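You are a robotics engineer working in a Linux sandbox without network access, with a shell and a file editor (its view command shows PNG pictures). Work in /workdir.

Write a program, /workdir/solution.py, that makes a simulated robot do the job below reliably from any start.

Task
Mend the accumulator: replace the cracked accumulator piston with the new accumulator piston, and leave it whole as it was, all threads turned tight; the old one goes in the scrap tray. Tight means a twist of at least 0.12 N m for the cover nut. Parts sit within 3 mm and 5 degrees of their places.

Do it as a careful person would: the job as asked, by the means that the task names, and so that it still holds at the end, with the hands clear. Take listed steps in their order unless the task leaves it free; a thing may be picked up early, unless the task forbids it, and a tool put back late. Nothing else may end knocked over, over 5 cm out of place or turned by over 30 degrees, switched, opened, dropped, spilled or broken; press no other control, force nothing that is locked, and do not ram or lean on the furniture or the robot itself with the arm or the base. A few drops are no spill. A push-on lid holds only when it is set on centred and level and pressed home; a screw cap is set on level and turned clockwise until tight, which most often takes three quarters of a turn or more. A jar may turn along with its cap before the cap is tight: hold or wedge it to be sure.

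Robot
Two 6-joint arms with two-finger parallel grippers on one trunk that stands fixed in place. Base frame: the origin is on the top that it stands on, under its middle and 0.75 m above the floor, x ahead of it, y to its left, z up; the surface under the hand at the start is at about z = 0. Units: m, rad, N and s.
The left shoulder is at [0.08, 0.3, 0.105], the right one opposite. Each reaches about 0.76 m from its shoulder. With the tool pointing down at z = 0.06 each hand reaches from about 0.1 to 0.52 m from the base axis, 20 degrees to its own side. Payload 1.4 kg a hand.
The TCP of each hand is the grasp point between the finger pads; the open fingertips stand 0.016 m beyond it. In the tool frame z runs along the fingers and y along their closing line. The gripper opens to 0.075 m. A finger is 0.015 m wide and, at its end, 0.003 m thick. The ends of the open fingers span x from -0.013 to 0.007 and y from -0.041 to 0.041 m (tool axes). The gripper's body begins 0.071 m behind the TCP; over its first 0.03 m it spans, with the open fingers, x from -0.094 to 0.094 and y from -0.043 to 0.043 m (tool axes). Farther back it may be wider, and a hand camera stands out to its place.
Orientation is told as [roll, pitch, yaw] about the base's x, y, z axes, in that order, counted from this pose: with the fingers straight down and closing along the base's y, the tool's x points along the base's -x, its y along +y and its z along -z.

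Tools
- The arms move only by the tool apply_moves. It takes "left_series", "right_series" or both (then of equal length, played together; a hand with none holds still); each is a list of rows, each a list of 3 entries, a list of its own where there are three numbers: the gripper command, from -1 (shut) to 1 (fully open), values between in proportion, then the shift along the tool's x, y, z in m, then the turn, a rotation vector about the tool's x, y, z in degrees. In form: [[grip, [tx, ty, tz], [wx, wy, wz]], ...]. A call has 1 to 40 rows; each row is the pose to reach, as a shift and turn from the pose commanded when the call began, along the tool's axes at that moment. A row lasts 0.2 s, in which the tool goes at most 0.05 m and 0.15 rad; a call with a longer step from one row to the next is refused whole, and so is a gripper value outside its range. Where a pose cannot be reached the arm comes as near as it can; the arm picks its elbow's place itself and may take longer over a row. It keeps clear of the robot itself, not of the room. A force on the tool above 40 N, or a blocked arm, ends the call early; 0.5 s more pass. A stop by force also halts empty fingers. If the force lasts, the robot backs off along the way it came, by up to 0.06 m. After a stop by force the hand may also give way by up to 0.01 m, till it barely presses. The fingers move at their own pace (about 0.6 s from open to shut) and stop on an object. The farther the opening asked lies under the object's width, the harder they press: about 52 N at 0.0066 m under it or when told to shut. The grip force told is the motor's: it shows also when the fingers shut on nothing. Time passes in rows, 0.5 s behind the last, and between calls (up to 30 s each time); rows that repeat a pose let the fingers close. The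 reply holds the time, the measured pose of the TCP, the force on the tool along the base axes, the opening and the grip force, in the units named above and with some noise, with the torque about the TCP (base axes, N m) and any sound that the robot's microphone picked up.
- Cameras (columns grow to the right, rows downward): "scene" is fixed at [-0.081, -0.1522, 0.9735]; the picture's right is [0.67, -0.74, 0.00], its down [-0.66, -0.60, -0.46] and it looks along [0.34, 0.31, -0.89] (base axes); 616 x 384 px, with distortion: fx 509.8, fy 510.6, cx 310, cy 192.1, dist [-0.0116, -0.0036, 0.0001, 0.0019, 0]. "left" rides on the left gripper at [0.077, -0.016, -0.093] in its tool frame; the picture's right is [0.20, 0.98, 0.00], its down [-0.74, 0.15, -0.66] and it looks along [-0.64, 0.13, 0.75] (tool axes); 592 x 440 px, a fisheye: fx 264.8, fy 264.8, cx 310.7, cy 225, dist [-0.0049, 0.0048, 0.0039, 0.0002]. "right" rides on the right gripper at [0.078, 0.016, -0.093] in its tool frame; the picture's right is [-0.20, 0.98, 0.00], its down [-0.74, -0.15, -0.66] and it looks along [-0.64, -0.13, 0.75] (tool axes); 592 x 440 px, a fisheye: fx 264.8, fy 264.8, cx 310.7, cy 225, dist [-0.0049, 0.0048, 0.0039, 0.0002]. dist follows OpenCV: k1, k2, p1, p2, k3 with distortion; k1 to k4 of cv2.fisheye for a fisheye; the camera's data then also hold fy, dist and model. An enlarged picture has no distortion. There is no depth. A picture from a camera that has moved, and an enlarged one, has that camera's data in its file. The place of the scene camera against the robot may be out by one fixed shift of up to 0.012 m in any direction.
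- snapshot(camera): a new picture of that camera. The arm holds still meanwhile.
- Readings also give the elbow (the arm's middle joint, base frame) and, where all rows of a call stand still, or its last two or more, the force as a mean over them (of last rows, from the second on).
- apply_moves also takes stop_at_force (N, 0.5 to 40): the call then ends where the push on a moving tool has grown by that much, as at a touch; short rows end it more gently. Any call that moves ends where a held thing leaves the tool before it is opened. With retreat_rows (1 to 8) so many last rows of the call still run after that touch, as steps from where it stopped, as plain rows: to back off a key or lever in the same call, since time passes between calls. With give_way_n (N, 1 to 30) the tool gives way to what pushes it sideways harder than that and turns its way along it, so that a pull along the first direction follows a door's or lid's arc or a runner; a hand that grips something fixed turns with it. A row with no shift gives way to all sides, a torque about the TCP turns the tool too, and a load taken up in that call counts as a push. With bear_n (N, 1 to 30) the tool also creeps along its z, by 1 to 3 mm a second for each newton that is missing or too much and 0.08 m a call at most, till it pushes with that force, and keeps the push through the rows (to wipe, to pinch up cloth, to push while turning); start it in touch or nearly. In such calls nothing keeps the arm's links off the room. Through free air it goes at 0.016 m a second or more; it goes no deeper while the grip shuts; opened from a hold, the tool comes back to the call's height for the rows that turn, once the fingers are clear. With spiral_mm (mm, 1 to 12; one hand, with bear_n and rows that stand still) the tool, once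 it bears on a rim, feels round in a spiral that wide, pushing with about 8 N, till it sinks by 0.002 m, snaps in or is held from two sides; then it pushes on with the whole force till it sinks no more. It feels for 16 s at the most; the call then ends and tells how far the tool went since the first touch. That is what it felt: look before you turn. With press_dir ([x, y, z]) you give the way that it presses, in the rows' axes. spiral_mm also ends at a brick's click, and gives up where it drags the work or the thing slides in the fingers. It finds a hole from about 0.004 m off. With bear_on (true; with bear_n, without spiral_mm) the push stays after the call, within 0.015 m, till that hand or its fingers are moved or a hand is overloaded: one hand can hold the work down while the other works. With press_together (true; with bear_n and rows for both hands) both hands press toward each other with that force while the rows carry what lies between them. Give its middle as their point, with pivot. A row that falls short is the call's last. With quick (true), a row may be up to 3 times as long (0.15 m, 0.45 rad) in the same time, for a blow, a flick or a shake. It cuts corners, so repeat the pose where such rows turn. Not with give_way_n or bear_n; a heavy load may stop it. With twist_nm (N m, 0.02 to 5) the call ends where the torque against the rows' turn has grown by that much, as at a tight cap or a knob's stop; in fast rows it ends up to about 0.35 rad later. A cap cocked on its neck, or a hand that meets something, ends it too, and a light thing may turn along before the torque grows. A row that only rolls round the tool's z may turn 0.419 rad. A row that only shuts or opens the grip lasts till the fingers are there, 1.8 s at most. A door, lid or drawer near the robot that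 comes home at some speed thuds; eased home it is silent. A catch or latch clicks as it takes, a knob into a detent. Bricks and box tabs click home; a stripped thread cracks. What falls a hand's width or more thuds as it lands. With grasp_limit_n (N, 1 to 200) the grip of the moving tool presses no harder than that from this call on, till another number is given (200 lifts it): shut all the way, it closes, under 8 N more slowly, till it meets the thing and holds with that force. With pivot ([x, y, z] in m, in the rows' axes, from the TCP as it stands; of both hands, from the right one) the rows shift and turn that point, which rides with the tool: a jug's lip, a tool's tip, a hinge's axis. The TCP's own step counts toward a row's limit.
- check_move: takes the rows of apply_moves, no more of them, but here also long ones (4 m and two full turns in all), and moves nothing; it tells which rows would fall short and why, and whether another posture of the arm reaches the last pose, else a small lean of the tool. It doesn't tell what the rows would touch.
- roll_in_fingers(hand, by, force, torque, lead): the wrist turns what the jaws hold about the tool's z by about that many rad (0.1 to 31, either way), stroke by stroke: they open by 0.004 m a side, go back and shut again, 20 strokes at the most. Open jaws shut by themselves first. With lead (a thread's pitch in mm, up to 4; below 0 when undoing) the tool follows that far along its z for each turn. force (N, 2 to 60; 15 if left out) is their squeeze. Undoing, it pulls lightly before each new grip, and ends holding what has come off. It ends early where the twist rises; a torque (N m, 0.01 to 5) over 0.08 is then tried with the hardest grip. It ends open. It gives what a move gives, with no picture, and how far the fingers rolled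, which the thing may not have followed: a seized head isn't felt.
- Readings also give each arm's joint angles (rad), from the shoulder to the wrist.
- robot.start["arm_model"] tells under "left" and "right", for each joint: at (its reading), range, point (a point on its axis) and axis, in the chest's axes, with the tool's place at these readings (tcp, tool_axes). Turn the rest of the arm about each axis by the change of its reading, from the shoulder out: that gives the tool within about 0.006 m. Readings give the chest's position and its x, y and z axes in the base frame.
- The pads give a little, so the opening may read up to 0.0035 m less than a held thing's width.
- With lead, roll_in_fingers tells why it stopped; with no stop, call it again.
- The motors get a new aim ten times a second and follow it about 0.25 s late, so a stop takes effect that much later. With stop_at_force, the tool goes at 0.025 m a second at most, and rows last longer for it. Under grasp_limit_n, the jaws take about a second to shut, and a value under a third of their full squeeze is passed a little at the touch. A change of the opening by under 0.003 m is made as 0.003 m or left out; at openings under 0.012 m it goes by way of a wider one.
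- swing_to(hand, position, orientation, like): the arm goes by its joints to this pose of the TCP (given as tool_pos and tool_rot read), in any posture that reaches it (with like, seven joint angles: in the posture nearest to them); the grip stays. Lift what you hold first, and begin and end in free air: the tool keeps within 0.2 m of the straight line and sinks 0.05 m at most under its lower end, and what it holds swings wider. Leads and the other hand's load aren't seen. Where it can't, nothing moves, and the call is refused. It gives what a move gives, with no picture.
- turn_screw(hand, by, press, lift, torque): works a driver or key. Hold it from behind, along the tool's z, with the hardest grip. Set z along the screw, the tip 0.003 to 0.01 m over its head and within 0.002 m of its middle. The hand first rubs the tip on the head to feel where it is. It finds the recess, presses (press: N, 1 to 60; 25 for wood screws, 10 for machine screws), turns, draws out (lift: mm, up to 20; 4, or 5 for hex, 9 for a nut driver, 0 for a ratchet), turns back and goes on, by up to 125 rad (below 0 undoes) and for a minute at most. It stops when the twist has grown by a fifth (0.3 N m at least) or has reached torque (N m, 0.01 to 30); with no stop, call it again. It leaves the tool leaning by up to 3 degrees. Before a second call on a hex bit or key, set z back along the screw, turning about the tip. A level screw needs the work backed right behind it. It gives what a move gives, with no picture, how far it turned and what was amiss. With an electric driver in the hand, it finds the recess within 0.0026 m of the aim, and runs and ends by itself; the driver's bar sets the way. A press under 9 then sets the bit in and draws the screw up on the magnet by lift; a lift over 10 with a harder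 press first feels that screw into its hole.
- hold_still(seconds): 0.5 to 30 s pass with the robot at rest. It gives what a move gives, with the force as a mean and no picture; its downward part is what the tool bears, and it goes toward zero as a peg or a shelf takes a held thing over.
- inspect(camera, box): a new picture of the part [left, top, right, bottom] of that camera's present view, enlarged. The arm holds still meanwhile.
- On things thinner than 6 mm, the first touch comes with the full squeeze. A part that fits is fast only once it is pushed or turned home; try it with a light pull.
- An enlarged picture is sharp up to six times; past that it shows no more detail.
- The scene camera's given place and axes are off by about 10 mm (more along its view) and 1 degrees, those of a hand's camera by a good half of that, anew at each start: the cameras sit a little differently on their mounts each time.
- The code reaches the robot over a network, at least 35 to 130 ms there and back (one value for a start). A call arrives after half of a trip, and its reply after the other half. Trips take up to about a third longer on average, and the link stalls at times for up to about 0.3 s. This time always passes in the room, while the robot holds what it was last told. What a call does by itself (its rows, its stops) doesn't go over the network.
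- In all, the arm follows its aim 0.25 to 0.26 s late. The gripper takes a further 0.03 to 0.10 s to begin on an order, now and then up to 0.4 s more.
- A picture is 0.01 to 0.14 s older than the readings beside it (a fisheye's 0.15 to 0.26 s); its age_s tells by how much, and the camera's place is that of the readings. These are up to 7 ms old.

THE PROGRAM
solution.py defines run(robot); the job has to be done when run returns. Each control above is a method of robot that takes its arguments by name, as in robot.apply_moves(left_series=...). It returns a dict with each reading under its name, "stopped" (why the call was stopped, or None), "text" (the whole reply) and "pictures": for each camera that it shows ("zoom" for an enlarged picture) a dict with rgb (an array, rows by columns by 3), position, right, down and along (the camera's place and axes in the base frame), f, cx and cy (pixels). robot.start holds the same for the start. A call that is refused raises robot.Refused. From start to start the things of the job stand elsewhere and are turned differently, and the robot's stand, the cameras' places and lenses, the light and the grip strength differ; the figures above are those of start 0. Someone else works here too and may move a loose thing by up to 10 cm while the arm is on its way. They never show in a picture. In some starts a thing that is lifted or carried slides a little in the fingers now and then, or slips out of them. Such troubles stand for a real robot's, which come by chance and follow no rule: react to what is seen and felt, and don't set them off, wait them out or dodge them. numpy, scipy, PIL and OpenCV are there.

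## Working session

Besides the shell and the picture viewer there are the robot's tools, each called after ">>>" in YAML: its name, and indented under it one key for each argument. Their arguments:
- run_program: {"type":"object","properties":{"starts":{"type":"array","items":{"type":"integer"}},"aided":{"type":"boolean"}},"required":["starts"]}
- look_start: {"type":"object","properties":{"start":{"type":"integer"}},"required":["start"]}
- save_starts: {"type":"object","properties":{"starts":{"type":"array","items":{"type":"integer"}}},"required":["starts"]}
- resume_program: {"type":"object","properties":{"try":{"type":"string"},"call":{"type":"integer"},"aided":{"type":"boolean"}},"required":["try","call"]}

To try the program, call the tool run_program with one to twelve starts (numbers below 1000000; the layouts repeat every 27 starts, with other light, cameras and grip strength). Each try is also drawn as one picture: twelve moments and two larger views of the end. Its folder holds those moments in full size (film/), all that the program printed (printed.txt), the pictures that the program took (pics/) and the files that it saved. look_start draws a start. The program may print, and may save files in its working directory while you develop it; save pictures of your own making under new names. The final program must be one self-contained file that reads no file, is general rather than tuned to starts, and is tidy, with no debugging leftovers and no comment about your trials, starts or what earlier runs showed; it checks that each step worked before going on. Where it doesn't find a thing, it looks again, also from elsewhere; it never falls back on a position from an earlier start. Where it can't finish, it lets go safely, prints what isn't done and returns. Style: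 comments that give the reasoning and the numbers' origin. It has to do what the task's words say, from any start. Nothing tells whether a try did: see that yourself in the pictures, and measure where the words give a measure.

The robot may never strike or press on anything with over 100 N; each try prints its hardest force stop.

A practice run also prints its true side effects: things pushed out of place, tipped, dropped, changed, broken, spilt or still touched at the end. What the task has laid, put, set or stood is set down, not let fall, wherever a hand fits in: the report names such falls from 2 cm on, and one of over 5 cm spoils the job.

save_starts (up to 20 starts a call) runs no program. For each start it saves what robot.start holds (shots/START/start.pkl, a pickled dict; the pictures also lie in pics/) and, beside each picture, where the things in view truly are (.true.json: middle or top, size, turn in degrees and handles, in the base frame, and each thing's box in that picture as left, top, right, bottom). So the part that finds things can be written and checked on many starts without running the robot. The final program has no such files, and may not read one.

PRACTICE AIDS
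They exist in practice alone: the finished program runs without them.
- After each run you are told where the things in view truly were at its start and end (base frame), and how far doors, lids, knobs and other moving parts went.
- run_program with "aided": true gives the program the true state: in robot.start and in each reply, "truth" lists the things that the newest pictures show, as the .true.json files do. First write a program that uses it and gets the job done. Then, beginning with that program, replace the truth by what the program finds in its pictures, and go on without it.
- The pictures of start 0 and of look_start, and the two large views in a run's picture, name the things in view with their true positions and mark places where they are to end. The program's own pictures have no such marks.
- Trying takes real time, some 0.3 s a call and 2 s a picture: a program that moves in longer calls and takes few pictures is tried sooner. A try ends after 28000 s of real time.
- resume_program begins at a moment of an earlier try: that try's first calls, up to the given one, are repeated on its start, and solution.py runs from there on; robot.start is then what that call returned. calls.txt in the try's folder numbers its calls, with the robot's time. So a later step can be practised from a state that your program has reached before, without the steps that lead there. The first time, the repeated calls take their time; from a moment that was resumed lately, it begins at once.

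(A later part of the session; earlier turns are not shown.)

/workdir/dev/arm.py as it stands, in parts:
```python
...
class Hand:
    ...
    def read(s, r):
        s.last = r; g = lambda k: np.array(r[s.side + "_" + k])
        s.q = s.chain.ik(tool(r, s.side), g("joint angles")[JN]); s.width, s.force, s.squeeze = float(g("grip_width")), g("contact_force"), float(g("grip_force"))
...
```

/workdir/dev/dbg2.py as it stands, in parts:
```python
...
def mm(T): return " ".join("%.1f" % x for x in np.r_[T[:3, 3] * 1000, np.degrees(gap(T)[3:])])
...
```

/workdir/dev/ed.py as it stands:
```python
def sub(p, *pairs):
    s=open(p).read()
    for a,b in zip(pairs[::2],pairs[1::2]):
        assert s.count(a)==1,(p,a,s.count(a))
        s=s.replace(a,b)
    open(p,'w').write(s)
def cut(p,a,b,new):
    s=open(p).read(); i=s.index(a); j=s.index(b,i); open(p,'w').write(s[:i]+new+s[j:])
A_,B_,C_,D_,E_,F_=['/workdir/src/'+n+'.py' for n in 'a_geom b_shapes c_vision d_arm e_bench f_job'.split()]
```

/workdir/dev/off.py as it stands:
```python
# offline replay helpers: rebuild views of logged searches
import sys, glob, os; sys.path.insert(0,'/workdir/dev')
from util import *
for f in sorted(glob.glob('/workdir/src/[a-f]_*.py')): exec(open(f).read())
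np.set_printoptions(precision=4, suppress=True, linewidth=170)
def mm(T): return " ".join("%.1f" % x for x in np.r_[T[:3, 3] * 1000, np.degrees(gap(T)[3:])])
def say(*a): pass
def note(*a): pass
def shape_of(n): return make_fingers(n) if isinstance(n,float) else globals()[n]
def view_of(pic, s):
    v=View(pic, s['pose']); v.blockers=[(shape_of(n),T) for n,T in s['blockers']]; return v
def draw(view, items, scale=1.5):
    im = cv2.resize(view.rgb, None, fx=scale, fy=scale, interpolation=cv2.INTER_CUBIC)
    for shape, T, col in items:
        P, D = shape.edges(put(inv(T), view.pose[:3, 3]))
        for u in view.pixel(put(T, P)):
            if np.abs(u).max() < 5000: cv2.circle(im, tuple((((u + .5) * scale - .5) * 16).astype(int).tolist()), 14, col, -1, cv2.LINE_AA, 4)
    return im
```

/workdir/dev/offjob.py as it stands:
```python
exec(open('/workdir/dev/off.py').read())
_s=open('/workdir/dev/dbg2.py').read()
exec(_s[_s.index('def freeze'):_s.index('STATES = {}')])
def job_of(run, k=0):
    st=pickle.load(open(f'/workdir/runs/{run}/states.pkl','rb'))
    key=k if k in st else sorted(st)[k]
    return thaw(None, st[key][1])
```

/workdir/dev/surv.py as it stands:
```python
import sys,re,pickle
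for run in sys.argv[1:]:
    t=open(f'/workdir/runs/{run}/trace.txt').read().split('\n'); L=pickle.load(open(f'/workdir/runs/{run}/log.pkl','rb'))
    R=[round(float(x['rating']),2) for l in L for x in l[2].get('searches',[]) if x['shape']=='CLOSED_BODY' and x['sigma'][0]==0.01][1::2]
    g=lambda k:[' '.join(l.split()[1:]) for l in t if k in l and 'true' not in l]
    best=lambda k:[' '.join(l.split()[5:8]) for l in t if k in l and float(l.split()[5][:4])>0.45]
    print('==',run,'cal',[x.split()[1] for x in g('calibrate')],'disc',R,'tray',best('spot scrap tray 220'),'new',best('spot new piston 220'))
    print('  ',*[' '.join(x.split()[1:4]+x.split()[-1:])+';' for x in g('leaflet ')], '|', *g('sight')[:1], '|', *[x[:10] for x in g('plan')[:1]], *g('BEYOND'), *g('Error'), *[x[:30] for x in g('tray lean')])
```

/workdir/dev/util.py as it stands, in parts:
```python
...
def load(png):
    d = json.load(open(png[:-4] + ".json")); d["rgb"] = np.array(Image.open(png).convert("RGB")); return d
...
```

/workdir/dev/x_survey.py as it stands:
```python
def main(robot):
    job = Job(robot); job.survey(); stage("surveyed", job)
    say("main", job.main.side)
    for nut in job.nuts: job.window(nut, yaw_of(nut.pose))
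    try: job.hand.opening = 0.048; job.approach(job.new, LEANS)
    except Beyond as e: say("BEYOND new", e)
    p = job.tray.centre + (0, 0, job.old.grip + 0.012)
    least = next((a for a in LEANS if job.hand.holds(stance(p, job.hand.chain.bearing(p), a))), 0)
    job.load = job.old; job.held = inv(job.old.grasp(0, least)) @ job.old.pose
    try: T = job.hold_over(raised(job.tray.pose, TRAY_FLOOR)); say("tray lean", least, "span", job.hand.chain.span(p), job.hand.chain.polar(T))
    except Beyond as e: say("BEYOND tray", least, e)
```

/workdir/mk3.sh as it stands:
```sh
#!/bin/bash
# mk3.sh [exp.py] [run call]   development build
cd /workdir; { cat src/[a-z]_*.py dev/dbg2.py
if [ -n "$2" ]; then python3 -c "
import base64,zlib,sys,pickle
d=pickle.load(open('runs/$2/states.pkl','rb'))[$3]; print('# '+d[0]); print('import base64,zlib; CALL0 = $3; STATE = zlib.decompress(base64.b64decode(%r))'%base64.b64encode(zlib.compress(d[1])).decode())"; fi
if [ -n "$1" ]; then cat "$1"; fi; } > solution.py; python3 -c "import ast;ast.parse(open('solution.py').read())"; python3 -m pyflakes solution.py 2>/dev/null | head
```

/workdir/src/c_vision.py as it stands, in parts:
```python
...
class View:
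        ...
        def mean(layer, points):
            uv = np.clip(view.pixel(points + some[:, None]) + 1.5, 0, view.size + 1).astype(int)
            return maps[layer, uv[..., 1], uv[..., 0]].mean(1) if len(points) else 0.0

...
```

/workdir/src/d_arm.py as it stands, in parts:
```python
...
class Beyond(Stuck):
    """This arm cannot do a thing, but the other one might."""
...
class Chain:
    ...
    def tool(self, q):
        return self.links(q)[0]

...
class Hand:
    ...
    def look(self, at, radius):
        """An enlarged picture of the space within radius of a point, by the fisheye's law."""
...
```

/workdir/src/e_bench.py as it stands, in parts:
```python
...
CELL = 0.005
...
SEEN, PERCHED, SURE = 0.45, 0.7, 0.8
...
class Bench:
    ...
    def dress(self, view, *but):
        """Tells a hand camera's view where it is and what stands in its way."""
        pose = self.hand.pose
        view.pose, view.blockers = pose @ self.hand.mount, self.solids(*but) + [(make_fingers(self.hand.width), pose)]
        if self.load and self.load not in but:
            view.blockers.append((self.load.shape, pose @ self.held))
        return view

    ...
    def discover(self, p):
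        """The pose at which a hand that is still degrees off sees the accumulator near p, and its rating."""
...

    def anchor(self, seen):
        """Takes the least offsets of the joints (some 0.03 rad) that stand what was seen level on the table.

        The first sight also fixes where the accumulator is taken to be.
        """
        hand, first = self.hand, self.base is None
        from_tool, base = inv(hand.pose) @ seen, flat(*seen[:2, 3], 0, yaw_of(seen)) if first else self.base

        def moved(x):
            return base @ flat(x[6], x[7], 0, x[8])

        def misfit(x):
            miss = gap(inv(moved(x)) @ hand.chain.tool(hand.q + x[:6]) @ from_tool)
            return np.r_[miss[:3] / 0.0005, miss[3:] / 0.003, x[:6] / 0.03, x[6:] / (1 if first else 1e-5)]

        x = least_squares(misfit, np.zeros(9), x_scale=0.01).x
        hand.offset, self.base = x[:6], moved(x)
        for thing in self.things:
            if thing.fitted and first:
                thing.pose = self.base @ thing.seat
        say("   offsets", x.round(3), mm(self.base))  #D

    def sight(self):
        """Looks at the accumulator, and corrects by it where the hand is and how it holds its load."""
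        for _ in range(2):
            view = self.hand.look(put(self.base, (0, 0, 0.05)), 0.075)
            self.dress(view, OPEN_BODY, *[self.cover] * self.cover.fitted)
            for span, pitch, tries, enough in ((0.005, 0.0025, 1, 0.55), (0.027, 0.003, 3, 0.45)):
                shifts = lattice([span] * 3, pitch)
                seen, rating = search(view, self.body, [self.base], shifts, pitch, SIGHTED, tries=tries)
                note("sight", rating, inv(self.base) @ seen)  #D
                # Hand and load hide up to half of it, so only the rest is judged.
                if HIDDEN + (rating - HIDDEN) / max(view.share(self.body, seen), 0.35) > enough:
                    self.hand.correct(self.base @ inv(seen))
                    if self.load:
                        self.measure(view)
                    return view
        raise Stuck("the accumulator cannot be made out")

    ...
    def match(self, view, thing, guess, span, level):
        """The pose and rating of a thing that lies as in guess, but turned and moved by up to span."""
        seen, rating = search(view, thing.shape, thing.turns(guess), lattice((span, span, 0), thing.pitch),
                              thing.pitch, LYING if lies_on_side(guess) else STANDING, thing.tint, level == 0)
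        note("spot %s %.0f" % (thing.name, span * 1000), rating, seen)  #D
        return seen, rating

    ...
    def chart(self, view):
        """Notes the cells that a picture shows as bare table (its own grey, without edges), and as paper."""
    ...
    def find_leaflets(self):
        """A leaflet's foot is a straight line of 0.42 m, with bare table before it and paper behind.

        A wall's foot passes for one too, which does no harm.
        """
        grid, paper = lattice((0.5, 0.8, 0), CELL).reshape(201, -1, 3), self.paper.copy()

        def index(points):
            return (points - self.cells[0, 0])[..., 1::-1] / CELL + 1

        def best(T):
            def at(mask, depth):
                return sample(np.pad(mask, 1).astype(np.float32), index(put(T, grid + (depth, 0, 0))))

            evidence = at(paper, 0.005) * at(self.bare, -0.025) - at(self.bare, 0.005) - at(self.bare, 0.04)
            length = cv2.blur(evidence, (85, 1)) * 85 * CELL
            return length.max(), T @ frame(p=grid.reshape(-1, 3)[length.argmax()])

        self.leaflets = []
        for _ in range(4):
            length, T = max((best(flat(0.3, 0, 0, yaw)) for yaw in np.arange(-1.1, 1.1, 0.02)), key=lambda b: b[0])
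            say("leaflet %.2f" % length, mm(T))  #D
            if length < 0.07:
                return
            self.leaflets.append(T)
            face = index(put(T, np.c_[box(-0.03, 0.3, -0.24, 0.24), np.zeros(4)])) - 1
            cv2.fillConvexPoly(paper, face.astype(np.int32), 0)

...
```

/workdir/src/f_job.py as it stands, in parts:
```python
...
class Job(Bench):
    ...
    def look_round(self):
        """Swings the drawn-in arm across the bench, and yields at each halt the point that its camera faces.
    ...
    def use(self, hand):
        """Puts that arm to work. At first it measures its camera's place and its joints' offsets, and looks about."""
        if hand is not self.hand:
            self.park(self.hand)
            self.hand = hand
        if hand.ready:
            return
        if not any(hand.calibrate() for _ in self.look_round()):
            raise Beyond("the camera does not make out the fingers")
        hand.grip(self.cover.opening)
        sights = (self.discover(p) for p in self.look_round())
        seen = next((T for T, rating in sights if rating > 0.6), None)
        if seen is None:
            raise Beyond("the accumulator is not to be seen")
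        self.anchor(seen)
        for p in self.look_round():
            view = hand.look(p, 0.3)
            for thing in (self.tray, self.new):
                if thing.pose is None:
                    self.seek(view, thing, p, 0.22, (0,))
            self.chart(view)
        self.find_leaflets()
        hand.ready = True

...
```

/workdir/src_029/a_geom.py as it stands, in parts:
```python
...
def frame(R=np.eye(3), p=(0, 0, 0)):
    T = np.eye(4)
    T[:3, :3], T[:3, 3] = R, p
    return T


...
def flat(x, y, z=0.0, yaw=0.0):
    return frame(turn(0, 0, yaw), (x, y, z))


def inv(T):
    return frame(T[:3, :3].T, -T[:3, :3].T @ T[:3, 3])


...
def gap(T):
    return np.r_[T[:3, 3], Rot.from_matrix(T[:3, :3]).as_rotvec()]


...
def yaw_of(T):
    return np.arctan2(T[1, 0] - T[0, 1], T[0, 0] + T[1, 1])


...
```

View /workdir/v/chart.png

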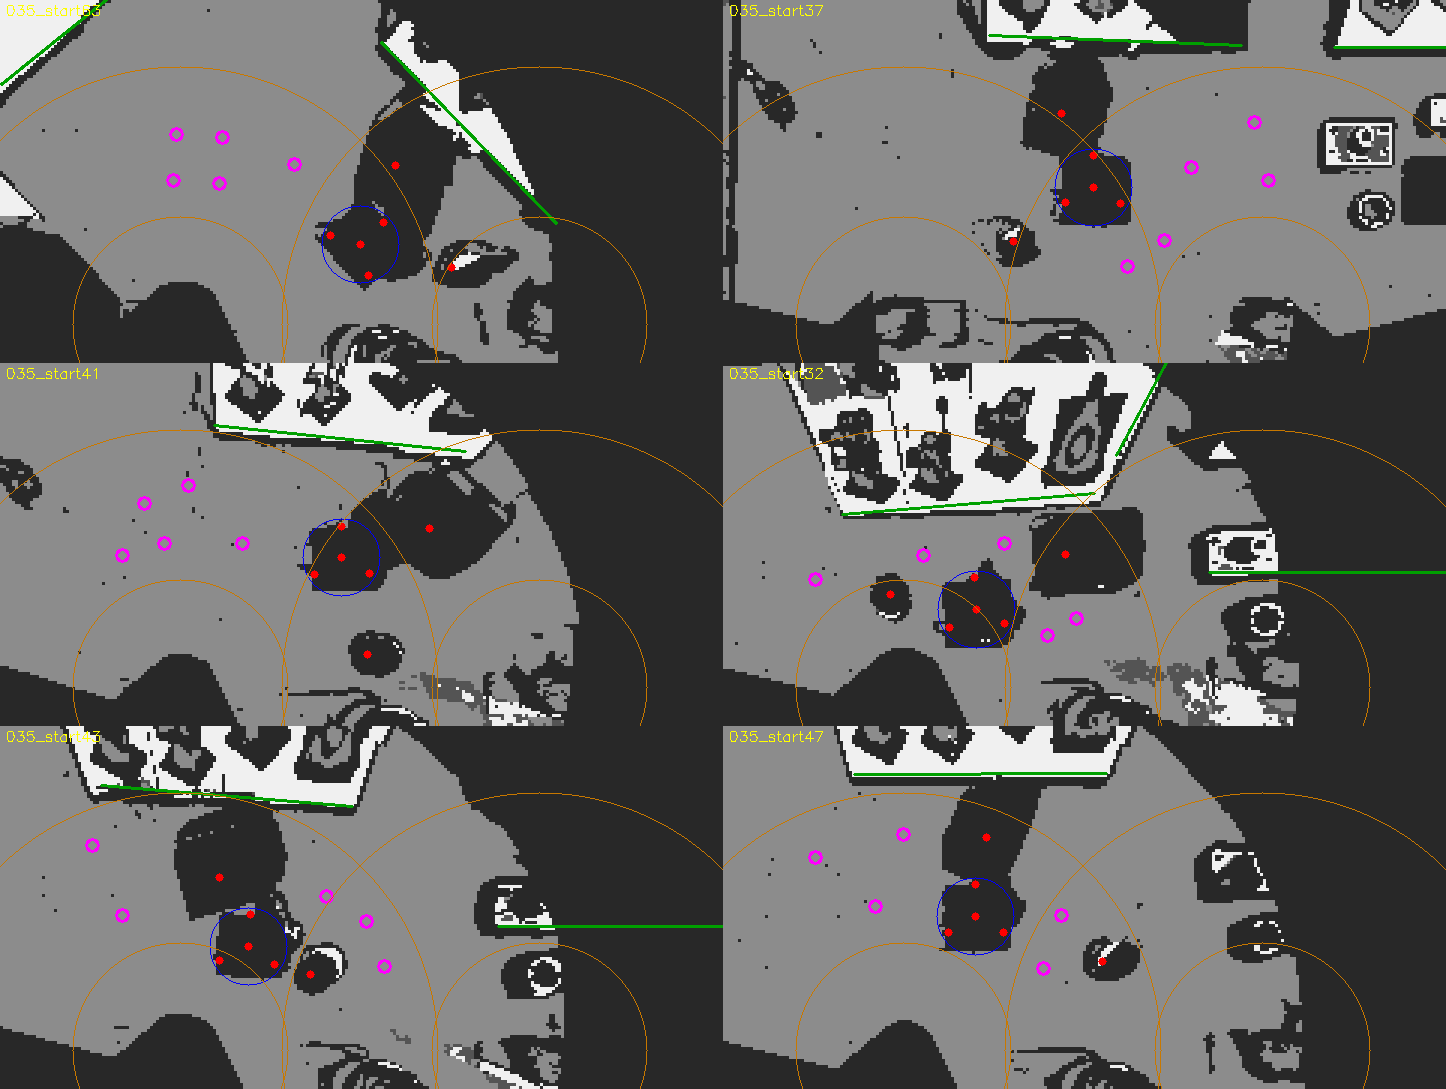

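```bash
cd /workdir; python3 - <<'EOF'
exec(open('/workdir/dev/ed.py').read())
cut(E_, "    def anchor(self, seen):", "    def sight(self):", '''    def anchor(self, sights):
        """Takes the least offsets of the joints (some 0.03 rad) that make the sights agree and stand level.

        Each sight is the joints' readings and the accumulator's pose in the tool's frame. Those of
        the first arm also fix where the accumulator is taken to be.
        """
        hand, first = self.hand, not any(hand.ready for hand in self.hands)
        seen = hand.pose @ sights[-1][1]
        base = flat(*seen[:2, 3], 0, yaw_of(seen)) if first else self.base

        def moved(x):
            return base @ flat(x[6], x[7], 0, x[8]) if first else base

        def misfit(x):
            misses = [gap(inv(moved(x)) @ hand.chain.tool(q + x[:6]) @ T) for q, T in sights]
            return np.r_[(misses / np.repeat([0.001, 0.005], 3)).ravel(), x[:6] / 0.03, x[6:]]

        x = least_squares(misfit, np.zeros(9), x_scale=0.01).x
        hand.offset, self.base = x[:6], moved(x)
        for thing in self.things:
            if thing.fitted and first:
                thing.pose = self.base @ thing.seat
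        say("   offsets", x[:6].round(3), mm(self.base), "misfit", misfit(x)[:-9].round(1))  #D

''')
sub(E_, "evidence = at(paper, 0.005) * at(self.bare, -0.025) - at(self.bare, 0.005) - at(self.bare, 0.04)\n            length = cv2.blur(evidence, (85, 1)) * 85 * CELL",
"edge = (at(paper, 0.005) - at(paper, -0.005)) * at(self.bare, -0.025)\n            length = cv2.blur(edge - at(self.bare, 0.005) - at(self.bare, 0.04), (85, 1)) * 85 * CELL",
"if length < 0.07:", "if length < 0.12:       # no other pale thing is as long")
cut(F_, "        sights = (self.discover", "        self.find_leaflets()", '''        sights = []
        for p in self.look_round():
            seen, rating = self.discover(p)
            if rating > 0.55:           # it rates 0.65 to 0.9, the leaflet's prints of it under 0.4
                sights.append((hand.q, inv(hand.pose) @ seen))
                self.anchor(sights)
        if not sights:
            raise Beyond("the accumulator is not to be seen")
        best = {thing: SEEN for thing in (self.tray, self.new) if thing.pose is None}
        for p in self.look_round():
            view = hand.look(p, 0.3)
            for thing in [thing for thing in best if best[thing] < SURE]:
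                seen, rating = self.match(self.dress(view, thing), thing, flat(*p), 0.22, 0)
                if rating > best[thing]:
                    thing.pose, best[thing] = seen, rating
            self.chart(view)
''')
EOF
cat > dev/leaf7.py <<'EOF'
exec(open('/workdir/dev/offjob.py').read())
def truth(s):
    seen={}
    for f in glob.glob(f'/workdir/shots/{s}/pics/*.true.json'):
        d=json.load(open(f))
        for t in (d if isinstance(d,list) else d.get('things',d)):
            if 'centre' in t: seen[(t['name'],tuple(t['centre']))]=t
    return list(seen.values())
def say(*a): SC.append(a[0].split()[-1])
for run in sys.argv[1:]:
    j=job_of(run); s=int(run.split('start')[1])%27; tr=truth(s); SC=[]
    n=np.array([t['centre'] for t in tr if t['name']=='cover nut']); cov=[t for t in tr if t['name']=='accumulator cover'][0]
    B=flat(*n.mean(0)[:2],0,np.radians(cov['yaw']+90))
    T=[j.base@inv(B)@flat(*t['centre'][:2],0,np.radians(t['yaw']+90))@flat(-0.0965,0) for t in tr if t['name']=='leaflet']
    j.find_leaflets(); out=[]
    for k,F in enumerate(j.leaflets):
        d=min((gap(inv(X)@F) for X in T),key=lambda g:np.linalg.norm(g[:2]))
        out.append('%s (%4.0f %4.0f %3.0f)'%(SC[k],d[0]*1000,d[1]*1000,np.degrees(d[5])))
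    print(run,*out,SC[len(out):],'frame',mm(inv(B)@j.base))
EOF
python3 dev/leaf7.py 035_start{63,37,41,32,43,47,53,54}; ./mk3.sh dev/x_survey.py
```

```text
035_start63 0.16 (  21    7   0) 0.15 (-482  597  86) ['0.00'] frame 2.2 4.7 0.0 0.0 0.0 -1.2
035_start37 0.16 (  10   -9   1) ['0.10'] frame 2.6 2.9 0.0 0.0 0.0 -1.0
035_start41 0.32 (  10    1   1) ['0.01'] frame -9.8 0.7 0.0 0.0 0.0 0.7
035_start32 0.33 (  -5    5  -1) ['0.12'] frame 3.8 -2.1 0.0 0.0 0.0 3.5
035_start43 0.17 (  13  -10   1) ['0.09'] frame -2.8 6.4 0.0 0.0 0.0 -3.5
035_start47 0.30 (   5   -8   0) ['0.03'] frame -2.7 -1.1 0.0 0.0 0.0 -0.3
035_start53 0.41 (   4  -11  -0) ['0.04'] frame 4.5 2.3 0.0 0.0 0.0 2.2
035_start54 0.35 (   6    1  -1) ['0.07'] frame -3.7 4.2 0.0 0.0 0.0 -0.6
```

>>> run_program:
  starts: [63,32,43,38]
  aided: true

```text
start 63: the program ran to its end; ended at 173 s after 61 calls; force stops 0; side effects: none; picture: runs/036_start63/film.png
truly, at the start (base frame, m): new accumulator piston middle [0.149, -0.16, 0.022], turned -38.0 degrees; accumulator cover middle [0.197, -0.013, 0.067], turned -135.0 degrees; cover nut middle [0.225, -0.041, 0.065], turned -135.0 degrees; cover nut middle [0.201, 0.048, 0.065], turned -135.0 degrees; cover nut middle [0.136, -0.017, 0.065], turned -135.0 degrees; scrap tray top [0.322, -0.06, 0.004], turned 164.0 degrees; leaflet middle [0.426, -0.238, 0.133], turned -135.0 degrees; inner rotor middle [0.647, 0.272, 0.028], turned -137.0 degrees; scrap tray middle [0.322, -0.06, 0.014], turned 164.0 degrees
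truly, at the end (base frame, m): new accumulator piston middle [0.149, -0.16, 0.022], turned -38.0 degrees; accumulator cover middle [0.197, -0.013, 0.067], turned -135.0 degrees; cover nut middle [0.225, -0.041, 0.065], turned -135.0 degrees; cover nut middle [0.201, 0.048, 0.065], turned -135.0 degrees; cover nut middle [0.136, -0.017, 0.065], turned -135.0 degrees; scrap tray middle [0.322, -0.06, 0.014], turned 164.0 degrees; leaflet middle [0.426, -0.238, 0.133], turned -135.0 degrees; leaflet middle [-0.004, -0.66, 0.133], turned -135.0 degrees; pump cover middle [-0.064, -0.361, 0.012], turned -135.0 degrees

start 32: the program ran to its end; ended at 152 s after 91 calls; force stops 0; side effects: none; picture: runs/036_start32/film.png
truly, at the start (base frame, m): new accumulator piston middle [0.213, 0.318, 0.022], turned 35.0 degrees; accumulator cover middle [0.198, 0.18, 0.067], turned -90.0 degrees; cover nut middle [0.238, 0.18, 0.065], turned -90.0 degrees; cover nut middle [0.158, 0.226, 0.065], turned -90.0 degrees; cover nut middle [0.159, 0.134, 0.065], turned -90.0 degrees; scrap tray top [0.27, 0.0, 0.004], turned -90.0 degrees; leaflet middle [0.514, -0.42, 0.133], turned -90.0 degrees; pump cover middle [0.26, -0.25, 0.012], turned -90.0 degrees; leaflet middle [0.456, 0.179, 0.133], turned -90.0 degrees; pump dowel middle [0.305, -0.455, 0.017], turned -90.0 degrees; pump dowel middle [0.305, -0.495, 0.017], turned -90.0 degrees; pump body middle [0.185, -0.42, 0.018], turned -90.0 degrees; outer rotor middle [0.15, -0.275, 0.006], turned -90.0 degrees; pump screw middle [0.305, -0.535, 0.014], turned -90.0 degrees; pump screw middle [0.305, -0.575, 0.014], turned -90.0 degrees; scrap tray middle [0.27, 0.0, 0.014], turned -90.0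 degrees
truly, at the end (base frame, m): new accumulator piston middle [0.213, 0.318, 0.022], turned 35.0 degrees; accumulator cover middle [0.198, 0.18, 0.067], turned -90.0 degrees; cover nut middle [0.238, 0.18, 0.065], turned -90.0 degrees; cover nut middle [0.158, 0.226, 0.065], turned -90.0 degrees; cover nut middle [0.159, 0.134, 0.065], turned -90.0 degrees; scrap tray top [0.27, 0.0, 0.004], turned -90.0 degrees; pump body middle [0.185, -0.42, 0.018], turned -90.0 degrees; scrap tray middle [0.27, 0.0, 0.014], turned -90.0 degrees; pump dowel middle [0.305, -0.455, 0.017], turned -90.0 degrees; pump dowel middle [0.305, -0.495, 0.017], turned -90.0 degrees; leaflet middle [0.456, 0.179, 0.133], turned -90.0 degrees; pump screw middle [0.305, -0.535, 0.014], turned -90.0 degrees; outer rotor middle [0.15, -0.275, 0.006], turned -90.0 degrees; pump cover middle [0.26, -0.25, 0.012], turned -90.0 degrees; pump screw middle [0.305, -0.575, 0.014], turned -90.0 degrees; leaflet middle [0.514, -0.42, 0.133], turned -90.0 degrees

start 43: the program ran to its end; ended at 145 s after 61 calls; force stops 0; side effects: none; picture: runs/036_start43/film.png
truly, at the start (base frame, m): new accumulator piston middle [0.194, 0.072, 0.022], turned -153.0 degrees; accumulator cover middle [0.248, 0.18, 0.067], turned -90.0 degrees; cover nut middle [0.288, 0.18, 0.065], turned -90.0 degrees; cover nut middle [0.208, 0.226, 0.065], turned -90.0 degrees; cover nut middle [0.209, 0.134, 0.065], turned -90.0 degrees; scrap tray top [0.366, 0.223, 0.004], turned -70.0 degrees; scrap tray middle [0.366, 0.223, 0.014], turned -70.0 degrees; pump cover middle [0.31, -0.25, 0.012], turned -90.0 degrees; leaflet middle [0.562, 0.242, 0.133], turned -91.0 degrees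; pump dowel middle [0.355, -0.455, 0.017], turned -90.0 degrees; leaflet middle [0.564, -0.42, 0.133], turned -90.0 degrees; outer rotor middle [0.2, -0.275, 0.006], turned -90.0 degrees; pump dowel middle [0.355, -0.495, 0.017], turned -90.0 degrees; pump body middle [0.235, -0.42, 0.018], turned -90.0 degrees; pump screw middle [0.355, -0.535, 0.014], turned -90.0 degrees; pump screw middle [0.355, -0.575, 0.014], turned -90.0 degrees
truly, at the end (base frame, m): new accumulator piston middle [0.194, 0.072, 0.022], turned -153.0 degrees; accumulator cover middle [0.248, 0.18, 0.067], turned -90.0 degrees; cover nut middle [0.288, 0.18, 0.065], turned -90.0 degrees; cover nut middle [0.208, 0.226, 0.065], turned -90.0 degrees; cover nut middle [0.209, 0.134, 0.065], turned -90.0 degrees; scrap tray top [0.366, 0.223, 0.004], turned -70.0 degrees; scrap tray middle [0.366, 0.223, 0.014], turned -70.0 degrees; pump body middle [0.235, -0.42, 0.018], turned -90.0 degrees; outer rotor middle [0.2, -0.275, 0.006], turned -90.0 degrees; pump dowel middle [0.355, -0.455, 0.017], turned -90.0 degrees; pump dowel middle [0.355, -0.495, 0.017], turned -90.0 degrees; pump cover middle [0.31, -0.25, 0.012], turned -90.0 degrees; pump screw middle [0.355, -0.535, 0.014], turned -90.0 degrees; cross screwdriver middle [0.24, -0.645, 0.015], turned -110.0 degrees; leaflet middle [0.562, 0.242, 0.133], turned -91.0 degrees; leaflet middle [0.564, -0.42, 0.133], turned -90.0 degrees

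start 38: the program ran to its end; ended at 149 s after 61 calls; force stops 0; side effects: none; picture: runs/036_start38/film.png
truly, at the start (base frame, m): new accumulator piston middle [0.108, 0.1, 0.022], turned -155.0 degrees; accumulator cover middle [0.248, 0.08, 0.067], turned -90.0 degrees; cover nut middle [0.288, 0.08, 0.065], turned -90.0 degrees; cover nut middle [0.208, 0.126, 0.065], turned -90.0 degrees; cover nut middle [0.209, 0.034, 0.065], turned -90.0 degrees; scrap tray top [0.179, -0.069, 0.004], turned 64.0 degrees; pump cover middle [0.31, -0.35, 0.012], turned -90.0 degrees; outer rotor middle [0.2, -0.375, 0.006], turned -90.0 degrees; leaflet middle [0.488, 0.11, 0.133], turned -80.0 degrees; leaflet middle [0.564, -0.52, 0.133], turned -90.0 degrees; pump dowel middle [0.355, -0.555, 0.017], turned -90.0 degrees; pump body middle [0.235, -0.52, 0.018], turned -90.0 degrees; pump dowel middle [0.355, -0.595, 0.017], turned -90.0 degrees; inner rotor middle [0.365, 0.6, 0.028], turned -92.0 degrees; scrap tray middle [0.179, -0.069, 0.014], turned 64.0 degrees; pump screw middle [0.355, -0.635, 0.014], turned -90.0 degrees
truly, at the end (base frame, m): new accumulator piston middle [0.108, 0.1, 0.022], turned -155.0 degrees; accumulator cover middle [0.248, 0.08, 0.067], turned -90.0 degrees; cover nut middle [0.288, 0.08, 0.065], turned -90.0 degrees; cover nut middle [0.208, 0.126, 0.065], turned -90.0 degrees; cover nut middle [0.209, 0.034, 0.065], turned -90.0 degrees; outer rotor middle [0.2, -0.375, 0.006], turned -90.0 degrees; scrap tray middle [0.179, -0.069, 0.014], turned 64.0 degrees; pump cover middle [0.31, -0.35, 0.012], turned -90.0 degrees; pump body middle [0.235, -0.52, 0.018], turned -90.0 degrees; leaflet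 middle [0.488, 0.11, 0.133], turned -80.0 degrees; pump dowel middle [0.355, -0.555, 0.017], turned -90.0 degrees; pump dowel middle [0.355, -0.595, 0.017], turned -90.0 degrees; leaflet middle [0.564, -0.52, 0.133], turned -90.0 degrees; cross screwdriver middle [0.24, -0.745, 0.015], turned -110.0 degrees
```

```bash
cd /workdir && ls runs | tail -12 && wc -l src/*.py && python3 dev/surv.py 036_start{63,32,43,38}; python3 dev/leaf7.py 036_start{63,32,43,38}; grep offsets runs/036_*/trace.txt
```

```text
035_start32
035_start37
035_start41
035_start43
035_start47
035_start53
035_start54
035_start63
036_start32
036_start38
036_start43
036_start63
   93 src/a_geom.py
  227 src/b_shapes.py
  219 src/c_vision.py
  263 src/d_arm.py
  315 src/e_bench.py
  608 src/f_job.py
 1725 total
== 036_start63 cal ['0.97'] disc [0.18, 0.22, 0.2, 0.69, 0.62, 0.68] tray ['0.55/0.83 334.9 -57.4', '0.74/0.88 337.5 -61.2', '0.52/0.57 338.4 -63.1'] new ['0.80/1.00 165.8 -159.4']
   0.14 385.8 -176.3 -44.7; 0.14 585.8 436.8 40.1; 0.01 116.7 710.6 34.4; | sight 0.62/0.84 -1.4 -3.6 -2.0 0.3 0.1 -0.1 | plan 0.035 tray lean 0.12 span 0.45571875
== 036_start32 cal ['0.99'] disc [0.23, 0.27, 0.91, 0.73, 0.78, 0.58] tray ['0.87/0.85 275.1 14.8'] new ['0.86/1.00 204.7 326.0']
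   0.33 368.7 206.2 4.6; 0.10 664.9 561.6 -63.0; | sight 0.68/0.92 -2.5 -1.1 2.6 1.6 -0.6 -0.3 | plan 0.012 tray lean 0.0 span 0.357858657
== 036_start43 cal ['0.96'] disc [0.27, 0.39, 0.8, 0.74, 0.71, 0.29] tray ['0.81/0.75 363.1 228.7'] new ['0.84/0.96 196.2 75.5']
   0.25 470.0 250.0 0.0; 0.10 290.0 -415.0 0.0; | sight 0.68/0.93 -0.5 0.5 -0.5 0.2 0.3 0.1 | plan 0.034 tray lean 0.0 span 0.311817368
== 036_start38 cal ['0.99'] disc [0.26, 0.27, 0.79, 0.73, 0.72, 0.75] tray ['0.92/0.92 169.0 -67.9'] new ['0.91/1.00 96.5 99.3']
   0.38 386.8 90.0 9.2; 0.06 654.0 -263.0 57.3; | sight 0.67/0.92 -1.8 -0.9 0.5 0.1 0.3 0.1 | plan 0.029 tray lean 0.0 span 0.384239926
036_start63 0.14 (  12    4  -0) 0.14 (-273  583  84) ['0.01'] frame 12.3 7.9 0.0 0.0 0.0 0.7
036_start32 0.33 (  11    7   1) ['0.10'] frame -0.5 8.4 0.0 0.0 0.0 3.7
036_start43 0.25 (   5   -1   0) ['0.10'] frame 0.7 4.2 0.0 0.0 0.0 0.8
036_start38 0.38 (   4   -6  -1) ['0.06'] frame -11.4 1.2 0.0 0.0 0.0 0.4
runs/036_start32/trace.txt:24    offsets [ 0.     0.002 -0.001  0.009  0.023 -0.003] 189.2 178.0 0.0 0.0 0.0 3.5 misfit [-0.   0.  -0.  -0.2  0.  -0. ]
runs/036_start32/trace.txt:28    offsets [-0.    -0.008  0.007  0.01   0.019 -0.047] 183.2 182.9 0.0 0.0 0.0 1.0 misfit [ 0.6 -0.  -0.3  0.2 -0.2  0.3 -0.6  0.   0.3  0.1  0.2 -0.3]
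runs/036_start32/trace.txt:32    offsets [ 0.    -0.012  0.012  0.011  0.021 -0.045] 181.7 184.1 0.0 0.0 0.0 1.0 misfit [ 0.5 -0.2 -0.8  0.7  0.2  0.5 -0.2  0.4 -0.1  0.7  0.4 -0.1 -0.2 -0.2  0.9 -1.4  0.6 -0.4]
runs/036_start32/trace.txt:36    offsets [ 0.    -0.008 -0.001  0.026  0.048 -0.002] 184.5 188.4 0.0 0.0 0.0 3.7 misfit [ 1.  -0.8  0.   4.9 -0.   0.4 -0.6  0.8  1.9  4.6 -1.2 -0.1 -0.9  1.2  4.1  1.7 -2.3 -0.5  0.5 -1.2 -6.2 -4.8  9.1  0.2]
runs/036_start38/trace.txt:24    offsets [-0.     0.007 -0.003  0.048 -0.003  0.   ] 227.4 79.5 0.0 0.0 0.0 0.4 misfit [-0.   0.  -0.2 -0.3 -0.2  0. ]
runs/036_start38/trace.txt:28    offsets [-0.    -0.003  0.003  0.055 -0.001 -0.006] 222.5 81.6 0.0 0.0 0.0 0.0 misfit [ 0.1  0.2 -0.4  0.4  0.1  0.1 -0.1 -0.2  0.2 -0.7  0.1 -0.1]
runs/036_start38/trace.txt:32    offsets [0.    0.001 0.002 0.055 0.    0.001] 223.3 81.4 0.0 0.0 0.0 0.4 misfit [ 0.3  0.2 -1.   0.6  0.8  0.2 -0.5  0.1 -0.6 -0.2  0.7  0.   0.1 -0.2  1.4 -1.6  0.1 -0.2]
runs/036_start38/trace.txt:36    offsets [-0.     0.005  0.001  0.055  0.     0.   ] 223.6 81.2 0.0 0.0 0.0 0.4 misfit [ 0.3  0.3 -1.3  0.7  1.2  0.2 -0.4  0.  -1.1 -0.   1.   0.1  0.1 -0.5  0.9 -1.4  0.3 -0.2  0.   0.2  1.3 -1.3  0.9 -0.1]
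runs/036_start43/trace.txt:24    offsets [ 0.    -0.003 -0.004  0.001  0.036 -0.006] 232.2 185.0 0.0 0.0 0.0 -3.3 misfit [ 0.   0.  -0.  -0.2  0.  -0. ]
runs/036_start43/trace.txt:28    offsets [ 0.    -0.006 -0.002  0.005  0.046  0.047] 235.3 183.7 0.0 0.0 0.0 -0.2 misfit [-0.5  0.3  0.   0.2  0.  -0.1  0.5 -0.3 -0.  -0.7  0.4  0.1]
runs/036_start43/trace.txt:32    offsets [ 0.    -0.003 -0.003  0.007  0.051  0.066] 235.7 184.2 0.0 0.0 0.0 0.8 misfit [-0.2  0.1 -0.6  0.8  0.6  0.1 -0.3  0.4 -0.5  0.2  0.9  0.3  0.5 -0.5  1.1 -2.4  0.5 -0.4]
runs/036_start63/trace.txt:28    offsets [ 0.    -0.008 -0.002 -0.03  -0.016  0.002] 191.8 -1.1 0.0 0.0 0.0 -46.3 misfit [ 0.  -0.   0.1  0.2  0.3 -0. ]
runs/036_start63/trace.txt:32    offsets [ 0.     0.003 -0.009 -0.034 -0.013  0.025] 198.6 -4.5 0.0 0.0 0.0 -45.0 misfit [-0.4 -0.2 -0.  -0.2  0.3  0.   0.4  0.2  0.1 -0.1 -0.2 -0. ]
runs/036_start63/trace.txt:36    offsets [ 0.     0.012 -0.014 -0.037 -0.013  0.037] 201.7 -6.4 0.0 0.0 0.0 -44.3 misfit [-0.1 -0.  -0.5 -0.5  0.7 -0.3 -0.4 -0.2 -0.5 -0.3  0.2 -0.3  0.5  0.2  1.1 -0.8 -0.5  0.6]
```

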